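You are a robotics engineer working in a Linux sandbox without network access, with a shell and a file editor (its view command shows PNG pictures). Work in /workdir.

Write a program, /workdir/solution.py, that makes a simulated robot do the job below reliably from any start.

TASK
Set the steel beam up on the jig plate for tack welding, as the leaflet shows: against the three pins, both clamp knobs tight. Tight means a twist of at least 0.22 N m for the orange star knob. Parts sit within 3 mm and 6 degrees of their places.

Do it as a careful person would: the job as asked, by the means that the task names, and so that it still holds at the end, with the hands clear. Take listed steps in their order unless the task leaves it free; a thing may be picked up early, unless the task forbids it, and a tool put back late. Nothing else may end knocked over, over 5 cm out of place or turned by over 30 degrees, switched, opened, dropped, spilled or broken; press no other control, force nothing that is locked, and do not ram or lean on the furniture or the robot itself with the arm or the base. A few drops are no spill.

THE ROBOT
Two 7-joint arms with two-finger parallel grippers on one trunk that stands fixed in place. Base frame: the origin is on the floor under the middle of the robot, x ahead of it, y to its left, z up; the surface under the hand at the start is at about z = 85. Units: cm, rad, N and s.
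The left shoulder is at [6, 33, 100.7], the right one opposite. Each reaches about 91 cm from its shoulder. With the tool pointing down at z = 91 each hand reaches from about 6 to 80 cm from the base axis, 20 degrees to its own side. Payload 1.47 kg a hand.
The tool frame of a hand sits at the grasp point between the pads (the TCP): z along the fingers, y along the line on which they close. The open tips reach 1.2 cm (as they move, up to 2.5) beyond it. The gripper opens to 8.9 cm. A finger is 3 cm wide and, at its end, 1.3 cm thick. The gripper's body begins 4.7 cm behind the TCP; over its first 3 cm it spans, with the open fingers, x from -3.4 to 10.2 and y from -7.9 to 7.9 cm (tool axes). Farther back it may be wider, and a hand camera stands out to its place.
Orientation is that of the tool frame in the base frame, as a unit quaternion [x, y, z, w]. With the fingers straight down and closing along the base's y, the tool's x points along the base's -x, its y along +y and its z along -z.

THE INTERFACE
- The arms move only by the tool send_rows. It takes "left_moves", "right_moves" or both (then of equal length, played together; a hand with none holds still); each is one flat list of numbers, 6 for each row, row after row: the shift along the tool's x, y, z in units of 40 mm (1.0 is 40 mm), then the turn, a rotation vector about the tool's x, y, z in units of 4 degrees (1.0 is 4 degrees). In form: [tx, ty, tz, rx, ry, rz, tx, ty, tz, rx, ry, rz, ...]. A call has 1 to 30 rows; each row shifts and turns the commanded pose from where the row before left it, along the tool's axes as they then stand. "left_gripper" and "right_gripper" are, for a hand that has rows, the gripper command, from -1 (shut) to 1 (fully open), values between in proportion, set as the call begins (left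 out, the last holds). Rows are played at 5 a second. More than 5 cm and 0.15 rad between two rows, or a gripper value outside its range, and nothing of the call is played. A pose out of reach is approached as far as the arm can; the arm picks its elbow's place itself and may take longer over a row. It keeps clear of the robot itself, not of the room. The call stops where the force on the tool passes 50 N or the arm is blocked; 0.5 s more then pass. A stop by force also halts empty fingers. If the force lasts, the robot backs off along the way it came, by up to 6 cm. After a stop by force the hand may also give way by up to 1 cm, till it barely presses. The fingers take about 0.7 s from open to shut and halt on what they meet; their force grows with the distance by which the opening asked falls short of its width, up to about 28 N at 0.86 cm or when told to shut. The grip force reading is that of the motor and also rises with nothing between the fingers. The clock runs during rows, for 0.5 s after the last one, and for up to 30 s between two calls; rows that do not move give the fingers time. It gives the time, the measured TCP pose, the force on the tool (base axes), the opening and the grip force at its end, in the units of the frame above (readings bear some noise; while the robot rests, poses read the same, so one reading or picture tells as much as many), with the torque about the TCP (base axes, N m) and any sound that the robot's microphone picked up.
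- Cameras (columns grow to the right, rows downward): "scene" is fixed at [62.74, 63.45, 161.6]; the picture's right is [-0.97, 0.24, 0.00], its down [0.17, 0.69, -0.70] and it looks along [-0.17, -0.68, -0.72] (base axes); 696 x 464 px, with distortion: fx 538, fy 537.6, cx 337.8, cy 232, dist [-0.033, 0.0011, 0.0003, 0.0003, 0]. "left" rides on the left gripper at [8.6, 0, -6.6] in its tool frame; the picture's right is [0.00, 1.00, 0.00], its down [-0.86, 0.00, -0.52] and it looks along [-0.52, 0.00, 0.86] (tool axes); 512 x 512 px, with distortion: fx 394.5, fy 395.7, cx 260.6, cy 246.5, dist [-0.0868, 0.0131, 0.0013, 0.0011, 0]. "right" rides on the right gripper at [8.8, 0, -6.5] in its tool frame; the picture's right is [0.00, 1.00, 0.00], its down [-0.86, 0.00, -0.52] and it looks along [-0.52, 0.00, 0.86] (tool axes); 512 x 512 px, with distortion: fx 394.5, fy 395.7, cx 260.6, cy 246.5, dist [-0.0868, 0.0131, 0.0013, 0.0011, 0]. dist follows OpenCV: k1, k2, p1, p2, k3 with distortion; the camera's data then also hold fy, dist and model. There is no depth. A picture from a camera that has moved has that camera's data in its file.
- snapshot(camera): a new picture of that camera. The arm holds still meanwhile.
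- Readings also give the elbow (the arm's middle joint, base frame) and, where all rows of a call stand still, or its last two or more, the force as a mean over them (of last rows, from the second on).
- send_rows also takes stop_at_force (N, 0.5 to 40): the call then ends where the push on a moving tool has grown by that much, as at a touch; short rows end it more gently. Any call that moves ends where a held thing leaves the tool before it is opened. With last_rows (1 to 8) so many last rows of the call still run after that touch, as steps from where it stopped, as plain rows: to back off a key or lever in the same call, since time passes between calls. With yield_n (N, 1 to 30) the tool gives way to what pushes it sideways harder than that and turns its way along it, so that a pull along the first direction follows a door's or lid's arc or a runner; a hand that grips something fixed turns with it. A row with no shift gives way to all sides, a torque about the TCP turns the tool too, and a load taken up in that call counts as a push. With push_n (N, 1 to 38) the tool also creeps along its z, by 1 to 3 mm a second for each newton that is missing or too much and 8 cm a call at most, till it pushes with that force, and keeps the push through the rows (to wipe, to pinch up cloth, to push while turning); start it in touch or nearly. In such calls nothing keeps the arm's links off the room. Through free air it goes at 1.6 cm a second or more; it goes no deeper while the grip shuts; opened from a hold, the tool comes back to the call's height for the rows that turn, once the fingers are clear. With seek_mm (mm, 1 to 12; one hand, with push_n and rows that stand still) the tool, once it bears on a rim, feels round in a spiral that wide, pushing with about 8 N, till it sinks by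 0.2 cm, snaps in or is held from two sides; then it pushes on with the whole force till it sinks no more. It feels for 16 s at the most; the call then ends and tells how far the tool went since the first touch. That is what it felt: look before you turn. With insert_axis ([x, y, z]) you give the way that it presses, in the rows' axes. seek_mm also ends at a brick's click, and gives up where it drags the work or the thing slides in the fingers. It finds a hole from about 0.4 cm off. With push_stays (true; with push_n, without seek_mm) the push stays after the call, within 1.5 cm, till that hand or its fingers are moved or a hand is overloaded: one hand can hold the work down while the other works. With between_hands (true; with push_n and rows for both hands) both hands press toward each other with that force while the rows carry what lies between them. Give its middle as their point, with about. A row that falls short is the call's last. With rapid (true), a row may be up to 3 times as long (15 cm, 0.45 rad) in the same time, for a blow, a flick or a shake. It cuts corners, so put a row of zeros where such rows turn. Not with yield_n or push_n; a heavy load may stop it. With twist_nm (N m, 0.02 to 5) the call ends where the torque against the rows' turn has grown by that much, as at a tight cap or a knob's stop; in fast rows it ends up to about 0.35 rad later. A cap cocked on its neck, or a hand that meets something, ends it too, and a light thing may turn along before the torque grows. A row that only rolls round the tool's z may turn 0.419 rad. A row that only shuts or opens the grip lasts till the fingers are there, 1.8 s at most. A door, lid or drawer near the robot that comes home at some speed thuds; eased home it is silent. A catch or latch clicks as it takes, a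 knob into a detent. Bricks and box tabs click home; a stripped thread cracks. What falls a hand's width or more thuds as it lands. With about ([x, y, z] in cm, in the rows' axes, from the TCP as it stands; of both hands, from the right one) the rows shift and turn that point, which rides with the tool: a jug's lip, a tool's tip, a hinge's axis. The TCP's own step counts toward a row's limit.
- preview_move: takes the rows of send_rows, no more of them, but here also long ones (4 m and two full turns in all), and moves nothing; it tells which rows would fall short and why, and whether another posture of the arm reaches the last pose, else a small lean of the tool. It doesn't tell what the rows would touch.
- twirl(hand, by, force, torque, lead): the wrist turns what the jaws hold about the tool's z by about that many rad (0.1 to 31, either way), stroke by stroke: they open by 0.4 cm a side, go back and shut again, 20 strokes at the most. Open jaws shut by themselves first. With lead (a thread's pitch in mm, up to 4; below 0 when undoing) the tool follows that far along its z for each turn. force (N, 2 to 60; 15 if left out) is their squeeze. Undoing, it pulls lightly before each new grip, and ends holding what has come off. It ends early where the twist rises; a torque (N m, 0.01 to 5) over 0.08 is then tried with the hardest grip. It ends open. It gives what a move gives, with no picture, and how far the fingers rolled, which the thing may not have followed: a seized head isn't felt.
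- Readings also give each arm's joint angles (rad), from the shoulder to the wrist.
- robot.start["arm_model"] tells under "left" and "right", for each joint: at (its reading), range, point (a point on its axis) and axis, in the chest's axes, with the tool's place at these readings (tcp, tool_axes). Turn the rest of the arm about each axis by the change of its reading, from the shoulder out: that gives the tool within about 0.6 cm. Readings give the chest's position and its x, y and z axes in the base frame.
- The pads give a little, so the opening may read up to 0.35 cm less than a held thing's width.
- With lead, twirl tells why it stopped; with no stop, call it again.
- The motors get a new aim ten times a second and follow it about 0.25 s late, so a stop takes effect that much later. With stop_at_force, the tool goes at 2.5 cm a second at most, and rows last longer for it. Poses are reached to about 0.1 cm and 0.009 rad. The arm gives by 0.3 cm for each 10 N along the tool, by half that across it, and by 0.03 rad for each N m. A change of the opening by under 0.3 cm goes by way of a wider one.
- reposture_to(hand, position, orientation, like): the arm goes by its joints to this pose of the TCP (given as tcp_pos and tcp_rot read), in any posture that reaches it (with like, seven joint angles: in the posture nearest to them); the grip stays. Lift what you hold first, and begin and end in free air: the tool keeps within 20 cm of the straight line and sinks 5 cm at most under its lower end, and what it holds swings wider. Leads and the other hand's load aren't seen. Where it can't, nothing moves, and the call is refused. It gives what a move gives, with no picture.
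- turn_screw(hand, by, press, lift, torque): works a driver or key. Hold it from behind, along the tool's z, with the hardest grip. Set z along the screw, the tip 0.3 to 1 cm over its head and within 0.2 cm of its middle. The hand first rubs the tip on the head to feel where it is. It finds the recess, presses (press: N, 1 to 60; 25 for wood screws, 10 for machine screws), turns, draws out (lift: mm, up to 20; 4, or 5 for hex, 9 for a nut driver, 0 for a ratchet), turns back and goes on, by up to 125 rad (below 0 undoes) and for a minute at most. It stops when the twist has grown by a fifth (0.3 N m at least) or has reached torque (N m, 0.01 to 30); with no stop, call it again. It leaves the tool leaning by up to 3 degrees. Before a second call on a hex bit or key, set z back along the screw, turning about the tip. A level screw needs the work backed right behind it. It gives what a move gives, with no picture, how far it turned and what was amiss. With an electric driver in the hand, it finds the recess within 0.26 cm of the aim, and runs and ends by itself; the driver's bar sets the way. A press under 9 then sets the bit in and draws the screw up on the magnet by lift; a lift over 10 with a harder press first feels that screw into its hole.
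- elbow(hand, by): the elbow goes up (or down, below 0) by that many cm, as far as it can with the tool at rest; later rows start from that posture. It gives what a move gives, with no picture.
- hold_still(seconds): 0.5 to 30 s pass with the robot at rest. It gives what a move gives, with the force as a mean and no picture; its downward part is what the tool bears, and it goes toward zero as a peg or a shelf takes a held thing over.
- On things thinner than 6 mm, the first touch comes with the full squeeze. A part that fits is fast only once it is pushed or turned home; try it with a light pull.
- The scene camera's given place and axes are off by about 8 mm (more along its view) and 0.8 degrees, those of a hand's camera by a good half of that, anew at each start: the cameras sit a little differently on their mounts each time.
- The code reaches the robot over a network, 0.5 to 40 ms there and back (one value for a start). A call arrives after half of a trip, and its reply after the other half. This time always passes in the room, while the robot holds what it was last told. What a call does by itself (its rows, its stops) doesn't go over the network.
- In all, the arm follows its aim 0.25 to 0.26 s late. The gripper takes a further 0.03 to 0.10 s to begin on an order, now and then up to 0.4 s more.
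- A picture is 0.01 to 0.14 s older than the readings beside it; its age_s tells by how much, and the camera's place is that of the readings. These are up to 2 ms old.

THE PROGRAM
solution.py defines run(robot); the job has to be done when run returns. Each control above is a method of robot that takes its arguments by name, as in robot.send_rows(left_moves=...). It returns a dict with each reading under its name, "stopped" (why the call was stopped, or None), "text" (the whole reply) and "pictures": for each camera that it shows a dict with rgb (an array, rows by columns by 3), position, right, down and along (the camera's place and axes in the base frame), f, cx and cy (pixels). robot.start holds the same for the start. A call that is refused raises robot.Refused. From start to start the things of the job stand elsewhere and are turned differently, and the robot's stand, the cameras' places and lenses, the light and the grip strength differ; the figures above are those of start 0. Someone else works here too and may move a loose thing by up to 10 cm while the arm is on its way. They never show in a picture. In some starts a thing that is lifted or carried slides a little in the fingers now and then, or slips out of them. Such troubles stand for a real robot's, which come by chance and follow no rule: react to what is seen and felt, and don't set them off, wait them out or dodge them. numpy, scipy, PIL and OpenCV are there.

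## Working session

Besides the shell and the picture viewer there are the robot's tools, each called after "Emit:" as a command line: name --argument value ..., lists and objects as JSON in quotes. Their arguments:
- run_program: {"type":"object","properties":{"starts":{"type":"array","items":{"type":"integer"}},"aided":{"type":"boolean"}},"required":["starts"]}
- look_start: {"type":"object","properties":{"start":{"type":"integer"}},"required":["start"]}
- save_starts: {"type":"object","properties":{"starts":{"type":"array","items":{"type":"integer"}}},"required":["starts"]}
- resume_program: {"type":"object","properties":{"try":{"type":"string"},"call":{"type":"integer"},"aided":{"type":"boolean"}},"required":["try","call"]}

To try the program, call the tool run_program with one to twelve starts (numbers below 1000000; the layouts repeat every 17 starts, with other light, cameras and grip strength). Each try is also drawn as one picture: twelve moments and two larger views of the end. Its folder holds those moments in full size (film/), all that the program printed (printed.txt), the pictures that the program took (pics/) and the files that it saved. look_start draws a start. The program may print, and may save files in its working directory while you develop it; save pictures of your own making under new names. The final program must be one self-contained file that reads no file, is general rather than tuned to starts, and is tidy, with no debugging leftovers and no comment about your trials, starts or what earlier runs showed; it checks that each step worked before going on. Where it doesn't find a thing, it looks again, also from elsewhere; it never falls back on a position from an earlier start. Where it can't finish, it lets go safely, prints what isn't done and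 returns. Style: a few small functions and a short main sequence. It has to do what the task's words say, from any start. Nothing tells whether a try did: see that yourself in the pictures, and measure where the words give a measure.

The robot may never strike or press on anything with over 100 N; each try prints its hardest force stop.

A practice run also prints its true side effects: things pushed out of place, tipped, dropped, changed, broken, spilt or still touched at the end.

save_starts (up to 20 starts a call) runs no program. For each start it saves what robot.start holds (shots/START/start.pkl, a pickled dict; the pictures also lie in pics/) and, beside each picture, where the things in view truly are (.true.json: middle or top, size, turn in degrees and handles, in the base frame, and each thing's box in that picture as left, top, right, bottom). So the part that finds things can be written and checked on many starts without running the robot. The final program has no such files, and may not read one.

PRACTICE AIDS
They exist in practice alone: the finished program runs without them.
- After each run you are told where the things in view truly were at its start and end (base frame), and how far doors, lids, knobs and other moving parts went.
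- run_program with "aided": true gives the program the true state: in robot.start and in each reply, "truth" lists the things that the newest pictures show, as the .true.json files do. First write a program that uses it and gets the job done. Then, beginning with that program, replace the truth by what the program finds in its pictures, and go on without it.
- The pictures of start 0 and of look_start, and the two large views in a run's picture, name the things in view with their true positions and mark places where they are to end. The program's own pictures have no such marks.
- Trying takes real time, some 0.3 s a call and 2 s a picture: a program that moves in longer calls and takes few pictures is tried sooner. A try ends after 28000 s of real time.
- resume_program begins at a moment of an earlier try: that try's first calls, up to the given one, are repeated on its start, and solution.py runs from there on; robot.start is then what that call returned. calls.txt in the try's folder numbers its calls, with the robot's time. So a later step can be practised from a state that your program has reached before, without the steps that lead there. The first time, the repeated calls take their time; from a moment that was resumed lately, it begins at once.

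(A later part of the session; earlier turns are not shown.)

```bash
cd /workdir/dev; cat src/a_*.py src/b_*.py
```

```text
"""Sets a steel beam up on a jig plate and clamps it, in the order of the leaflet.

Every part is known by its shape. The hand camera is calibrated on the plate's rings, parts are
found by fitting their edges to pictures, and each part is carried, felt into its place and checked.
Lengths are in cm; a pose is a 4 x 4 matrix in the base frame.
"""
import functools
import itertools
from dataclasses import dataclass

import cv2
import numpy as np
from numpy.linalg import inv, norm
from scipy.spatial import ConvexHull
from scipy.spatial.transform import Rotation


class Trouble(Exception):
    """A step did not work out."""


# ---------------------------------------------------------------- geometry

UP = np.array([0.0, 0.0, 1.0])


def shift(x=0.0, y=0.0, z=0.0):
    pose = np.eye(4)
    pose[:3, 3] = x, y, z
    return pose


def twist(step):
    """The pose given by a shift and a rotation vector."""
    pose = shift(*step[:3])
    pose[:3, :3] = cv2.Rodrigues(np.array(step[3:], float))[0]
    return pose


def turn(x=0.0, y=0.0, z=0.0):
    """A rotation vector in degrees, as a pose."""
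    return twist([0, 0, 0, *np.radians([x, y, z])])


def about(point, motion):
    return shift(*point) @ motion @ shift(*-np.asarray(point))


def carry(pose, points):
    return np.asarray(points, float) @ pose[:3, :3].T + pose[:3, 3]


def unit(v):
    return v / (norm(v, axis=-1, keepdims=True) + 1e-12)


def rotvec(pose):
    return Rotation.from_matrix(pose[:3, :3]).as_rotvec()


def heading(pose):
    return np.degrees(np.arctan2(pose[1, 0], pose[0, 0]))


def angle(a, b):
    return np.degrees(np.arccos(np.clip(unit(a) @ unit(b), -1, 1)))


def grid(*axes):
    return np.array(list(itertools.product(*axes)), float)


def circle(radius, z, x=0.0, y=0.0, sides=24):
    a = np.linspace(0, 2 * np.pi, sides, endpoint=False)
    return np.c_[x + radius * np.cos(a), y + radius * np.sin(a), np.full(sides, z)]


def rectangle(xs, ys, z):
    return grid(xs, ys, [z])[[0, 1, 3, 2]]


def barrel(radius, z0, z1, x=0.0, y=0.0):
    return np.vstack([circle(radius, z, x, y, 10) for z in (z0, z1)])


def faces(corners):
    """The planes that bound the convex hull of some points, always twelve of them."""
    planes = np.unique(ConvexHull(corners).equations.round(5), axis=0)
    return np.resize(planes, (12, 4))


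def depth_outside(points, solids):
    """How far each point is outside the nearest solid (below 0: inside)."""
    heights = np.c_[points, np.ones(len(points))] @ solids.reshape(-1, 4).T
    return heights.reshape(len(points), -1, 12).max(2).min(1)


def hidden(points, eye, solids):
    """Which points a solid hides from the eye."""
    planes = solids.reshape(-1, 4)
    here = (points @ planes[:, :3].T + planes[:, 3] + 0.03).reshape(len(points), -1, 12)
    there = (planes[:, :3] @ eye + planes[:, 3] + 0.03).reshape(-1, 12)
    crossing = here / (here - there + 1e-9)
    enter = np.where(here >= there, crossing, 0).max(2).clip(0)
    leave = np.where(here < there, crossing, 1).min(2).clip(max=1)
    return (leave > enter).any(1)


# ---------------------------------------------------------------- the things, by their shapes

def edge_points(loops, spacing=0.3):
    """Points along closed outlines, and the direction of the outline at each."""
    points, tangents = [], []
    for loop in loops:
        sides = [loop] if len(loop) == 2 else zip(loop, np.roll(loop, -1, axis=0))
        for a, b in sides:
            count = max(1, round(norm(b - a) / spacing))
            points += [a + (b - a) * (i + 0.5) / count for i in range(count)]
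            tangents += [unit(b - a)] * count
    return np.array(points), np.array(tangents)


def prism(outline, through):
    """The edges of an outline drawn out along a vector."""
    outline = np.array(outline, float)
    return [outline, outline + through] + [np.array([p, p + through]) for p in outline]


class Shape:
    """Convex blocks, visible edges and round sides (radius, bottom, top) of a kind of thing."""

    def __init__(self, name, blocks, edges, rounds=(), folds=1, flips=False, spacing=0.3):
        self.name, self.blocks, self.rounds, self.folds = name, blocks, rounds, folds
        self.corners = np.vstack(blocks)
        self.solids = np.array([faces(b) for b in blocks])
        self.points, self.tangents = edge_points(edges, spacing)
        self.centre = (self.corners.min(0) + self.corners.max(0)) / 2
        self.cloud = np.vstack([self.corners, self.points])
        self.radius = norm(self.corners - self.centre, axis=1).max()
        self.symmetries = np.array([turn(z=yaw) @ about(self.centre, turn(x=flip))
                                    for flip in (0, 180)[:1 + flips] for yaw in range(0, 360, 360 // (folds or 24))])

    def outline(self, eye):
        """Edge points and their directions, with the round sides as they look from the eye."""
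        points, tangents = [self.points], [self.tangents]
        for radius, z0, z1 in self.rounds:
            spread = np.arccos(min(1.0, radius / (norm(eye[:2]) + 1e-9)))
            for a in np.arctan2(eye[1], eye[0]) + np.array([-spread, spread]):
                side = grid([radius * np.cos(a)], [radius * np.sin(a)], np.arange(z0 + 0.15, z1, 0.25))
                points.append(side)
                tangents.append(np.tile(UP, (len(side), 1)))
        return np.vstack(points), np.vstack(tangents)


PIN_HOLES = [(-5, 7.5), (5, 7.5), (-10, 2.5)]
POST_HOLES = [(-5, -7.5), (5, -7.5)]
STUDS = [(-5, -2.5), (5, -2.5)]
STUD_TOP = 3.7
PLATE_THICKNESS, BOARD_THICKNESS = 1.9, 2.0
HALF_BEAM = 8.68
NOTCH = 7.35


def plate_shape():
    rings = [circle(r, 0, *at) for at in PIN_HOLES + POST_HOLES for r in (0.91, 1.65)]
    studs = [barrel(r, 0, top, *at) for at in STUDS for r, top in ((0.42, STUD_TOP), (0.75, 0.5))]
    rim = rectangle((-12.5, 12.5), (-10, 10), 0)
    return Shape("jig plate", [grid((-12.5, 12.5), (-10, 10), (-PLATE_THICKNESS, 0))] + studs, rings + [rim], spacing=1.0)


def board_shape():
    rails = [grid((x - 0.4, x + 0.4), ys, (0, 0.9)) for x in (-12.6, 0.55) for ys in ((8.1, 12.9), (-2.2, -0.2))]
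    props = [grid((x - 0.9, x + 0.9), (-4.5, -3.6), (0, 1.4)) for x in (7.5, 12.5)]
    return Shape("parts board", [grid((-16, 16), (-14.5, 14.5), (-BOARD_THICKNESS, 0))] + rails + props,
                 [rectangle((-16, 16), (-14.5, 14.5), 0)], folds=2, spacing=0.6)


def turned_shape(name, rounds):
    rims = [circle(r, z) for r, z0, z1 in rounds for z in (z0, z1)]
    return Shape(name, [barrel(*r) for r in rounds], rims, rounds, folds=0)


def flange_shape(name, half_width, slot_at):
    xs, ys = (-HALF_BEAM, HALF_BEAM), (-half_width, half_width)
    slots = [rectangle((x - 1.28, x + 1.28), (-0.39, 0.39), z) for x in (-slot_at, slot_at) for z in (0, 0.6)]
    return Shape(name, [grid(xs, ys, (0, 0.6))], prism(rectangle(xs, ys, 0), 0.6 * UP) + slots, folds=2, flips=True)


def web_shape():
    half = [(2.3, 0), (2.3, -0.5), (4.7, -0.5), (4.7, 0), (HALF_BEAM, 0), (HALF_BEAM, 4.5), (7.75, 4.5),
            (7.7, 2.3), (7.0, 2.3), (6.95, 4.5), (3.4, 4.5), (3.4, 4.95), (1.0, 4.95), (1.0, 4.5)]
    outline = [(x, -0.3, z) for x, z in half + [(-x, z) for x, z in half[::-1]]]
    blocks = [((-HALF_BEAM, HALF_BEAM), (0, 2.3)), ((-6.95, 6.95), (2.3, 4.5))]
    for s in (-1, 1):
        blocks += [((7.7 * s, HALF_BEAM * s), (2.3, 4.5)), ((s, 3.4 * s), (4.5, 4.95)), ((2.3 * s, 4.7 * s), (-0.5, 0))]
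    return Shape("web", [grid(xs, (-0.3, 0.3), zs) for xs, zs in blocks], prism(outline, [0, 0.6, 0]), folds=2)


def gusset_shape():
    half = [(0.35, 2.3), (0.35, 0), (2.7, 0), (2.7, 0.3), (1.3, 4.4)]
    outline = np.array([(-0.3, y, z) for y, z in half + [(-y, z) for y, z in half[::-1]]])
    return Shape("gusset", [np.vstack([outline, outline + [0.6, 0, 0]])], prism(outline, [0.6, 0, 0]),
                 folds=2, spacing=0.2)


def strap_shape():
    outline = [(-1.08, y, z) for y, z in [(-6.2, 0), (3.35, 0), (3.35, -1.4), (4.25, -1.4), (4.25, 1), (-6.2, 1)]]
    holes = [circle(0.48, z, 0, y, 16) for y in (0, -5) for z in (0, 1)]
    blocks = [grid((-1.08, 1.08), (-6.2, 4.25), (0, 1)), grid((-1.08, 1.08), (3.35, 4.25), (-1.4, 0))]
    return Shape("clamp strap", blocks, prism(outline, [2.16, 0, 0]) + holes)


def knob_shape():
    a = np.radians(np.arange(0, 360, 7.5))
    off = (a + np.pi / 6) % (np.pi / 3) - np.pi / 6
    rims = [circle(0.88, 0)]
    for lobe, z in ((0.67, 2.58), (0.7, 1.25)):
        radius = 1.03 * np.cos(off) + np.sqrt(lobe ** 2 - (1.03 * np.sin(off)) ** 2)
        rims.append(np.c_[radius * np.cos(a), radius * np.sin(a), np.full(len(a), z)])
    blocks = [barrel(0.88, 0, 1.25), np.vstack([circle(1.7, z, sides=6) for z in (1.25, 2.6)])]
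    return Shape("star knob", blocks, rims, [(0.88, 0, 1.25)], folds=6)


def slab_shape(name, corners):
    return Shape(name, [corners], [corners], spacing=5.0)


PLATE, BOARD = plate_shape(), board_shape()
PIN = turned_shape("locating pin", [(0.78, -1.4, 0), (1.23, 0, 3.0)])
POST = turned_shape("heel post", [(0.78, -1.4, 0), (1.15, 0, 2.0), (0.38, 2.0, 2.75)])
WIDE, NARROW = flange_shape("wide flange", 2.8, 3.5), flange_shape("narrow flange", 1.39, 2.2)
WEB, GUSSET, STRAP, KNOB = web_shape(), gusset_shape(), strap_shape(), knob_shape()


@dataclass(eq=False)
class Thing:
    shape: Shape
    pose: np.ndarray
    fitted: bool = False

    @property
    def solids(self):
        return self.shape.solids @ inv(self.pose)

    @property
    def corners(self):
        return carry(self.pose, self.shape.corners)

    @property
    def cloud(self):
        return carry(self.pose, self.shape.cloud)

    @property
    def centre(self):
        return carry(self.pose, self.shape.centre)


def tip_depth(opening):
    """How far the fingertips reach beyond the TCP."""
    return np.sqrt(5.9 ** 2 - (opening / 2 - 0.8) ** 2) - 3.41


def finger_blocks(opening):
    """Pads and linkages in the tool frame, each as its eight corners."""
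    inner, tip = opening / 2, tip_depth(opening)
    blocks = []
    for side in (-1, 1):
        pad = grid((-1.55, 1.55), (inner, inner + 1.35), (tip - 4.3, tip))
        link = np.vstack([rectangle((-1.7, 1.7), (inner + 0.1, inner + 1.7), tip - 3.6),
                          rectangle((-1.7, 1.7), (min(inner + 0.6, 2.0), max(inner + 3.6, 5.6)), tip - 7.2)])
        blocks += [pad * [1, side, 1], link * [1, side, 1]]
    return blocks


@functools.cache
def hand_shape(opening):
    """Fingers, palm, camera and wrist in the tool frame."""
    blocks = finger_blocks(opening) + [grid((-3.4, 3.4), (-7.9, 7.9), (-12, -4.7)),
                                       grid((3, 11.3), (-3.5, 3.5), (-11, -4.7)),
                                       grid((-5.6, 5.6), (-5.6, 5.6), (-30, -8))]
    lines = [np.array(pair) for block in blocks for pair in itertools.combinations(block, 2)]
    return Shape("hand", blocks, lines, spacing=1.2)


def gap(one, other):
    """About how far two things are apart (below 0: they overlap)."""
    return min(depth_outside(a.cloud, b.solids).min() for a, b in ((one, other), (other, one)))


def mismatch(shape, pose, other):
    """How far the farthest corner of a shape moves from one pose to another, whichever way round it is taken."""
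    change = inv(pose) @ other @ shape.symmetries - np.eye(4)
    return norm(change[:, :3, :3] @ shape.corners.T + change[:, :3, 3:], axis=1).max(1).min()


class Relief:
    """How high some things stand, as a map of the room before the robot."""
    CELL, CORNER, SIZE = 0.2, np.array([0, -70]), np.array([600, 750])

    def __init__(self, things):
        self.maps = {0: np.zeros(self.SIZE[::-1], np.float32)}
        for thing in things:
            for block, planes in zip(thing.shape.blocks, thing.solids):
                self.add(carry(thing.pose, block), planes[planes[:, 2] > 0.05])

    def cells(self, points):
        return np.rint((points[..., :2] - self.CORNER) / self.CELL).astype(np.int32)

    def add(self, corners, roofs):
        covered = cv2.fillConvexPoly(np.zeros(self.SIZE[::-1], np.uint8), cv2.convexHull(self.cells(corners)), 1)
        rows, columns = np.nonzero(covered)
        places = np.c_[columns, rows] * self.CELL + self.CORNER
        tops = (-(places @ roofs[:, :2].T + roofs[:, 3]) / roofs[:, 2]).min(1).clip(max=corners[:, 2].max())
        self.maps[0][rows, columns] = np.maximum(self.maps[0][rows, columns], tops)

    def depths(self, points, margin=0):
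        """How far each point is below the highest thing within a margin round it."""
        if margin not in self.maps:
            disc = cv2.getStructuringElement(cv2.MORPH_ELLIPSE, (2 * round(margin / self.CELL) + 1,) * 2)
            self.maps[margin] = cv2.dilate(self.maps[0], disc)
        cells = self.cells(points).clip(0, self.SIZE - 1)
        return self.maps[margin][cells[..., 1], cells[..., 0]] - points[..., 2]
```

```bash
cd /workdir/dev; cat src/c_*.py src/d_*.py
```

```text
# ---------------------------------------------------------------- seeing

class View:
    """One picture: where it was taken from, its colour gradients, and the fingers that show in it."""

    def __init__(self, picture, mount=None, tool=None, opening=0.0):
        axes = np.array([picture["right"], picture["down"], picture["along"]], float).T
        self.stated = shift(*picture["position"])
        self.stated[:3, :3] = Rotation.from_matrix(axes).as_matrix()
        self.mount = np.eye(4) if mount is None else mount
        self.focus = np.array([picture["f"], picture.get("fy", picture["f"])])
        self.middle = np.array([picture["cx"], picture["cy"]])
        self.dist = picture.get("dist", np.zeros(5))
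        self.colour = cv2.GaussianBlur(np.asarray(picture["rgb"], np.float32), (0, 0), 0.8)
        self.size = np.array(self.colour.shape[1::-1])
        self.slopes = [cv2.Sobel(self.colour, cv2.CV_32F, 1 - i, i, scale=1 / 8) for i in (0, 1)]
        gx, gy = self.slopes
        power = (gx * gx + gy * gy).sum(2)
        self.faint = float(np.clip(2.5 * np.sqrt(np.percentile(power, 40)), 3.0, 7.0))
        doubled = np.dstack([(gx * gx - gy * gy).sum(2), 2 * (gx * gy).sum(2)])
        self.edges = doubled / (power + (2 * self.faint) ** 2)[..., None]
        self.tool = tool  #dbg
        self.finger_corners = [] if tool is None else [carry(tool, b) for b in finger_blocks(opening)]
        self.fingers = np.reshape([faces(b) - [0, 0, 0, 0.12] for b in self.finger_corners], (-1, 12, 4))

    @property
    def camera(self):
        return self.stated @ self.mount

    def project(self, points, camera=None):
        local = carry(inv(self.camera if camera is None else camera), points)
        x, y = np.moveaxis((local[..., :2] / local[..., 2:].clip(0.1)).clip(-1.3, 1.3), -1, 0)
        k1, k2, p1, p2, k3 = self.dist
        r2 = x * x + y * y
        bend = 1 + r2 * (k1 + r2 * (k2 + r2 * k3))
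        u = x * bend + 2 * p1 * x * y + p2 * (r2 + 2 * x * x)
        v = y * bend + p1 * (r2 + 2 * y * y) + 2 * p2 * x * y
        return np.stack([u, v], -1) * self.focus + self.middle

    def shows(self, points, solids=()):
        pixels = self.project(points)
        seen = ((pixels > 4) & (pixels < self.size - 5)).all(-1)
        blockers = np.concatenate([self.fingers, *solids])
        if seen.any() and len(blockers):
            seen[seen] = ~hidden(points[seen], self.camera[:3, 3], blockers)
        return seen

    def trace(self, thing, others):
        """The thing's visible edge points (in its own frame), their pixels and their normals in the picture."""
        points, tangents = thing.shape.outline(carry(inv(thing.pose), self.camera[:3, 3]))
        solids = [thing.solids] + [t.solids for t in others if t is not thing]
        seen = self.shows(carry(thing.pose, points), solids)
        points, tangents = points[seen], tangents[seen]
        pixels = self.project(carry(thing.pose, points))
        along = unit(self.project(carry(thing.pose, points + 0.02 * tangents)) - pixels)
        return points, pixels, along[:, ::-1] * [1, -1]

    def strange_edges(self, known, blur):
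        """The edges that no known thing accounts for, spread out, and where the fingers leave the view free."""
        strange, free = np.ones(self.size[::-1], np.float32), np.ones(self.size[::-1], np.float32)
        for thing in known:
            for pixel in self.trace(thing, known)[1]:
                cv2.circle(strange, np.rint(pixel).astype(int).tolist(), 3, 0, -1)
        for block in self.finger_corners:
            outline = cv2.convexHull(self.project(block).astype(np.int32))
            cv2.polylines(cv2.fillConvexPoly(free, outline, 0), [outline], True, 0, 9)
        spread = cv2.GaussianBlur(self.edges * (strange * free)[..., None], (0, 0), blur)
        spread /= np.hypot(norm(spread, axis=2), 0.6 / (1 + blur))[..., None]
        return np.dstack([spread, free])

    def nearest_edges(self, pixels, normals, reach):
        """How far along each normal the likeliest edge lies, and how clear it is (0 to 1)."""
        steps = np.arange(-reach - 0.5, reach + 0.6, 0.25)
        spots = pixels[:, None] + normals[:, None] * steps[:, None]
        gx, gy = (sample(g, spots, cv2.INTER_CUBIC) for g in self.slopes)
        nx, ny = normals.T[:, :, None, None]
        across, along = norm(gx * nx + gy * ny, axis=2), norm(gx * ny - gy * nx, axis=2)
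        peak = (across >= np.roll(across, 1, 1)) & (across >= np.roll(across, -1, 1)) & (across > 1.7 * along)
        peak[:, [0, -1]] = False
        clear = peak * across ** 2 / (across ** 2 + self.faint ** 2)
        best = (clear * across ** 0.3 * np.exp(-0.5 * (steps / reach) ** 2)).argmax(1)
        return steps[best], clear[np.arange(len(best)), best]

    def best_offset(self, pixels, normals, reach):
        """The shift in the picture that lays an outline best on the edges there."""
        offsets = grid(*[np.arange(-reach, reach + 1, 1.5)] * 2)
        nx, ny = normals.T
        found = sample(self.edges, pixels + offsets[:, None])
        score = (found * np.c_[nx * nx - ny * ny, 2 * nx * ny]).sum(2).mean(1)
        return offsets[np.argmax(score - 0.02 * norm(offsets, axis=1) / reach)]


def sample(image, pixels, method=cv2.INTER_LINEAR):
    return cv2.remap(image, np.asarray(pixels, np.float32), None, method)


RESTING = np.array([1, 1, 0, 0, 0, 0.2])
LOOSE = np.array([1, 1, 0.5, 0.2, 0.2, 0.2])
MOUNT = np.array([0.5, 0.5, 0.5, 0.01, 0.01, 0.01])
FIXED = np.zeros(6)


def align(things, views, others, spread, frame=None, mount_spread=FIXED, capture=0, reaches=(4, 3, 2, 2)):
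    """Moves things, as one body, and perhaps the camera's mount till their edges lie on those in the views.

    spread says how far the body may be off, along and about the axes of frame (level, if none is given).
    """
    frame = shift(*things[0].centre) if frame is None else frame
    poses, mount = [t.pose for t in things], views[0].mount.copy()
    scale = np.r_[spread, mount_spread]
    if len(things) == 1 and not things[0].shape.folds and abs(frame[:3, 2] @ poses[0][:3, 2]) > 0.9:
        scale[5] = 0
    free = np.flatnonzero(scale)

    def settle(x):
        step = np.zeros(12)
        step[free] = x * scale[free]
        for thing, pose in zip(things, poses):
            thing.pose = frame @ twist(step[:6]) @ inv(frame) @ pose
        if mount_spread.any():
            views[0].mount[:] = mount @ twist(step[6:])

    def misfit(x):
        settle(x)
        return np.concatenate([((v.project(carry(t.pose, points)) - found) * normals).sum(1)
                               for v, t, points, found, normals, _ in matches])

    x = np.zeros(len(free))
    for number, reach in enumerate(reaches):
        matches = match_edges(things, views, others, reach, capture if number == 0 else 0)
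        if not matches:
            break
        clear = np.concatenate([m[-1] for m in matches])
        first = misfit(x)
        slopes = np.array([misfit(x + 1e-3 * e) - first for e in np.eye(len(x))]).T / 1e-3
        change, weight = np.zeros(len(x)), 0.3 * clear
        for width in (2.0, 1.0, 0.5, 0.3, 0.3):
            normal = slopes.T * weight
            change = -np.linalg.solve(normal @ slopes + np.eye(len(x)), normal @ first + x)
            weight = 0.3 * clear / (1 + ((first + slopes @ change) / (width * reach)) ** 2)
        x = x + change
        settle(x)


def match_edges(things, views, others, reach, capture):
    """For each thing in each view: edge points, where they were found, their normals and how clear they are."""
    matches = []
    for view in views:
        traces = [(t, *view.trace(t, others)) for t in things]
        traces = [t for t in traces if len(t[1]) >= 8]
        offset = np.zeros(2)
        if capture and traces:
            offset = view.best_offset(*(np.vstack([t[i] for t in traces]) for i in (2, 3)), capture)
        for thing, points, pixels, normals in traces:
            distance, clear = view.nearest_edges(pixels + offset, normals, reach)
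            matches.append((view, thing, points, pixels + offset + normals * distance[:, None], normals, clear))
    return matches


def agreement(things, views, others):
    """The share of the things' visible edges that the views show where they should be."""
    clear = [m[-1] for m in match_edges(things, views, others, 1.0, 0)]
    return float(np.concatenate(clear).sum() / (sum(map(len, clear)) + 6)) if clear else 0.0


class EdgeField:
    """How clearly some views show an edge at each point of a box over the bench, for any direction of that edge."""

    def __init__(self, views, centre, half, heights, cell, known=(), relief=None):
        steps = np.arange(-half, half, cell)
        self.cell, self.corner = cell, np.array([centre[0] - half, centre[1] - half, heights[0]])
        self.size, self.sights, self.layers = np.array([len(steps), len(steps), len(heights)]), [], {}
        points = np.stack(np.meshgrid(heights, centre[1] + steps, centre[0] + steps, indexing="ij")[::-1], -1)
        points, seen = points.reshape(-1, len(steps), 3), 0
        for view in views:
            local = carry(inv(view.camera), points).astype(np.float32)
            blur = 0.45 * cell * view.focus[0] / norm(view.camera[:3, 3] - centre)
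            cosine, sine, free = cv2.split(sample(view.strange_edges(known, blur), view.project(points)))
            self.sights.append((view.camera[:3, :3], *cv2.split(local[..., :2] / local[..., 2:].clip(1)), cosine, sine))
            seen = seen + free
        self.scale = 100 / (0.5 + np.maximum(seen, 0.6 * len(views)))
        if relief:
            self.scale *= relief.depths(points) < 0

    def along(self, way):
        """The clearness in per cent of edges that run along a vector of whole numbers; below 0 where edges cross it."""
        way = max(tuple(way), tuple(-w for w in way))
        if way not in self.layers:
            total = 0
            for axes, x, y, cosine, sine in self.sights:
                tx, ty, tz = (unit(np.array(way)) @ axes).tolist()
                u, v = tx - x * tz, ty - y * tz
                total = total + (cosine * (v * v - u * u) - 2 * sine * u * v) / (u * u + v * v + 0.1)
            self.layers[way] = (total * self.scale).astype(np.int16).reshape(self.size[::-1])
        return self.layers[way]

    def best_place(self, points, tangents):
        """The shift that lays edge points best on the edges in the box, with its score."""
        cells = np.rint(points / self.cell).astype(int)
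        low = cells.min(0)
        nx, ny, nz = (self.size - (cells.max(0) - low)).tolist()
        if min(nx, ny, nz) < 1:
            return 0.0, self.corner
        total = np.zeros((nz, ny, nx), np.int16)
        for (x, y, z), way in zip((cells - low).tolist(), np.rint(3 * tangents).astype(int).tolist()):
            total += self.along(way)[z:z + nz, y:y + ny, x:x + nx]
        at = np.unravel_index(total.argmax(), total.shape)
        return total[at] / (100 * (len(points) + 10)), self.corner + self.cell * (at[::-1] - low)

    def search(self, shape, tilts=(np.eye(4),), count=1):
        """The likeliest poses, with their scores, of a shape that is tilted in one of some ways and turned any way."""
        found, distinct = [], []
        for tilt in tilts:
            points, tangents = seen_from_above(shape, tilt)
            span = 360 / (shape.folds or 360) if abs(tilt[2, 2]) > 0.999 else 360
            for yaw in np.arange(0, span, min(90 * self.cell / shape.radius, 12)):
                spin = turn(z=yaw)
                score, place = self.best_place(carry(spin, points), carry(spin, tangents))
                found.append((score, shift(*place) @ spin @ tilt))
        for score, pose in sorted(found, key=lambda f: -f[0]):
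            if all(mismatch(shape, pose, other) > 1 for _, other in distinct):
                distinct.append((score, pose))
            if len(distinct) == count:
                break
        return distinct


def seen_from_above(shape, tilt):
    """Some of the edge points of a tilted shape that show from all round above it."""
    points, tangents = shape.outline(100 * tilt[2, :3])
    eyes = carry(inv(tilt), circle(40, 100, sides=4))
    kept = np.flatnonzero(sum(hidden(points, eye, shape.solids) for eye in eyes) <= 1)
    kept = kept[::1 + len(kept) // (90 if shape.radius < 12 else 250)]
    return carry(tilt, points[kept]), carry(tilt, tangents[kept])


@functools.cache
def all_tilts(shape):
    """Enough tilts of a shape to come near to any way in which it can lie."""
    n = np.arange(1500)
    z, a = 1 - (2 * n + 1) / len(n), 2.39996 * n
    ups = np.vstack([np.eye(3)[::-1], -np.eye(3), np.c_[np.sqrt(1 - z * z)[:, None] * np.c_[np.cos(a), np.sin(a)], z]])
    corners, tilts, known = shape.corners - shape.centre, [], np.full((1, len(shape.corners)), np.inf)
    for up in ups:
        if np.ptp(corners @ up) < 8 and abs(known - corners @ up).max(1).min() > min(0.9, 0.25 * shape.radius):
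            known = np.vstack([known] + [corners @ (up @ s[:3, :3]) for s in shape.symmetries])
            tilts.append(turn(*unit(np.cross(up, UP) + [1e-6, 0, 0]) * angle(up, UP)))
    return tilts
# ---------------------------------------------------------------- the arms

DOWN = turn(x=180)
HAND, CRANK, STRETCH = 24.68, 7.6, 64.87
CAMERA_SLANT = np.radians(31)
CAMERA_AT = np.array([8.7, 0, -6.55])


def raised(pose, height):
    return shift(z=height) @ pose


def moved(pose, offset):
    return shift(*offset) @ pose


def eased(count):
    """Shares of a way, for about that many rows at full speed, that start and end gently."""
    pace = np.r_[0.45, np.ones(max(int(np.ceil(count - 0.9)), 0)), 0.45]
    return np.cumsum(pace) / pace.sum()


def rows_through(start, poses):
    """The rows that take the tool from a pose through some others."""
    rows = []
    for before, pose in zip([start, *poses], poses):
        step = inv(before) @ pose
        count = int(max(norm(step[:3, 3]) / 4.9, norm(rotvec(step)) / 0.148)) + 1
        part = twist([0, 0, 0, *rotvec(step) / count])[:3, :3]
        rows += [np.r_[step[:3, 3] @ np.linalg.matrix_power(part, i) / 4, rotvec(step) / np.radians(4)] / count
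                 for i in range(count)]
    return rows


class Arm:
    """One arm with its gripper, its camera and what it holds."""

    def __init__(self, robot, side):
        self.robot, self.side = robot, side
        self.shoulder = np.add(robot.start["chest position"], robot.start["arm_model"][side]["point"][0])
        self.outward = np.sign(self.shoulder[1])
        self.mount = np.eye(4)
        self.load = self.hold = None
        self.read(robot.start)

    def read(self, reply):
        self.pose = shift(*reply[self.side + "_tcp_pos"])
        self.pose[:3, :3] = Rotation.from_quat(reply[self.side + "_tcp_rot"]).as_matrix()
        self.opening = reply[self.side + "_gripper_width"]
        self.force = np.array(reply[self.side + "_force"])  #dbg
        if self.load:
            self.load.pose = self.pose @ inv(self.hold.tool)
        return reply

    @property
    def hand(self):
        return Thing(hand_shape(round(self.opening, 1)), self.pose)

    def spare_reach(self, tool):
        """How much farther the arm could stretch at this pose (or at each of many)."""
        axis = tool[..., :3, 2]
        wrist = tool[..., :3, 3] - HAND * axis - self.shoulder
        return STRETCH - np.hypot((wrist * axis).sum(-1), norm(np.cross(wrist, axis), axis=-1) - CRANK)

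    def bearing(self, position):
        back = self.shoulder - position
        return np.degrees(np.arctan2(back[..., 1], back[..., 0]))

    def roll(self, tool):
        """The hand's turn about its axis. The wrist cannot pass 0, where the camera is toward the shoulder."""
        x = tool[..., :2, 0] + tool[..., :2, 2] * tool[..., 2:3, 0] / (1.0001 - tool[..., 2:3, 2])
        return (np.degrees(np.arctan2(x[..., 1], x[..., 0])) - self.bearing(tool[..., :3, 3])) % 360

    def split(self, tool):
        """A pose as position, lean and roll."""
        lean = unit(np.cross(-UP, tool[:3, 2])) * angle(-UP, tool[:3, 2])
        return np.r_[tool[:3, 3], lean[:2], self.roll(tool)]

    def join(self, q):
        return shift(*q[:3]) @ turn(*q[3:5]) @ turn(z=q[5] + self.bearing(q[:3])) @ DOWN

    def within_reach(self, tool, pivot=None):
        """The pose, leaning outward as far as the arm needs."""
        if pivot is None:
            pivot = (tool @ inv(self.hold.tool))[:3, 3] if self.load else carry(tool, 2 * UP)
        lean = about(pivot, turn(*0.5 * unit(np.cross(pivot - self.shoulder, UP))))
        for _ in range(90):
            if self.spare_reach(tool) > 0.4:
                break
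            tool = lean @ tool
        return tool

    def viewpoint(self, target, distance, roll):
        """The pose from which the camera looks at a point."""
        tool = self.join(np.r_[target, 0, 0, roll])
        aimed_at = CAMERA_AT + distance * np.array([-np.sin(CAMERA_SLANT), 0, np.cos(CAMERA_SLANT)])
        return self.within_reach(tool @ shift(*-aimed_at), target)

    def way(self, start, goal, step):
        """Poses from one to another, a row apart."""
        a, b = self.split(start), self.split(goal)
        swing = norm([*(b - a)[3:5], b[5] + self.bearing(b[:3]) - a[5] - self.bearing(a[:3])
                      - 360 * round((self.bearing(b[:3]) - self.bearing(a[:3])) / 360)])
        return [self.join(a + (b - a) * s) for s in eased(max(norm(b[:3] - a[:3]) / step, swing / 7.5))]

    def play(self, poses, opening=None, **options):
        """Moves through the poses; tells why it stopped, if it did."""
        rows = rows_through(self.pose, poses)
        if opening is not None:
            options[self.side + "_gripper"] = float(np.clip(opening / 4.45 - 1, -1, 1))
        for first in range(0, len(rows), 30):
            options[self.side + "_moves"] = np.ravel(rows[first:first + 30]).tolist()
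            stopped = self.read(self.robot.send_rows(**options))["stopped"]
            if self.load and self.opening < self.hold.width - 0.45:
                raise Trouble(f"the {self.load.shape.name} slipped from the fingers")
            if stopped:
                return stopped
        return None

    def go(self, goal, step, **options):
        """Moves straight to a pose, by so much per row, leaning on the way if it must."""
        return self.play([self.within_reach(p) for p in self.way(self.pose, goal, step)], **options)

    def slide(self, offset, step=2.0, **options):
        """Shifts the tool by so much per row."""
        count = max(1, int(np.ceil(norm(offset) / step)))
        return self.play([moved(self.pose, offset * (i + 1) / count) for i in range(count)], **options)

    def set_opening(self, opening):
        self.play([self.pose], opening)

    def look(self):
        picture = self.robot.snapshot(camera=self.side)["pictures"][self.side]
        return View(picture, self.mount, self.pose, self.opening)
```

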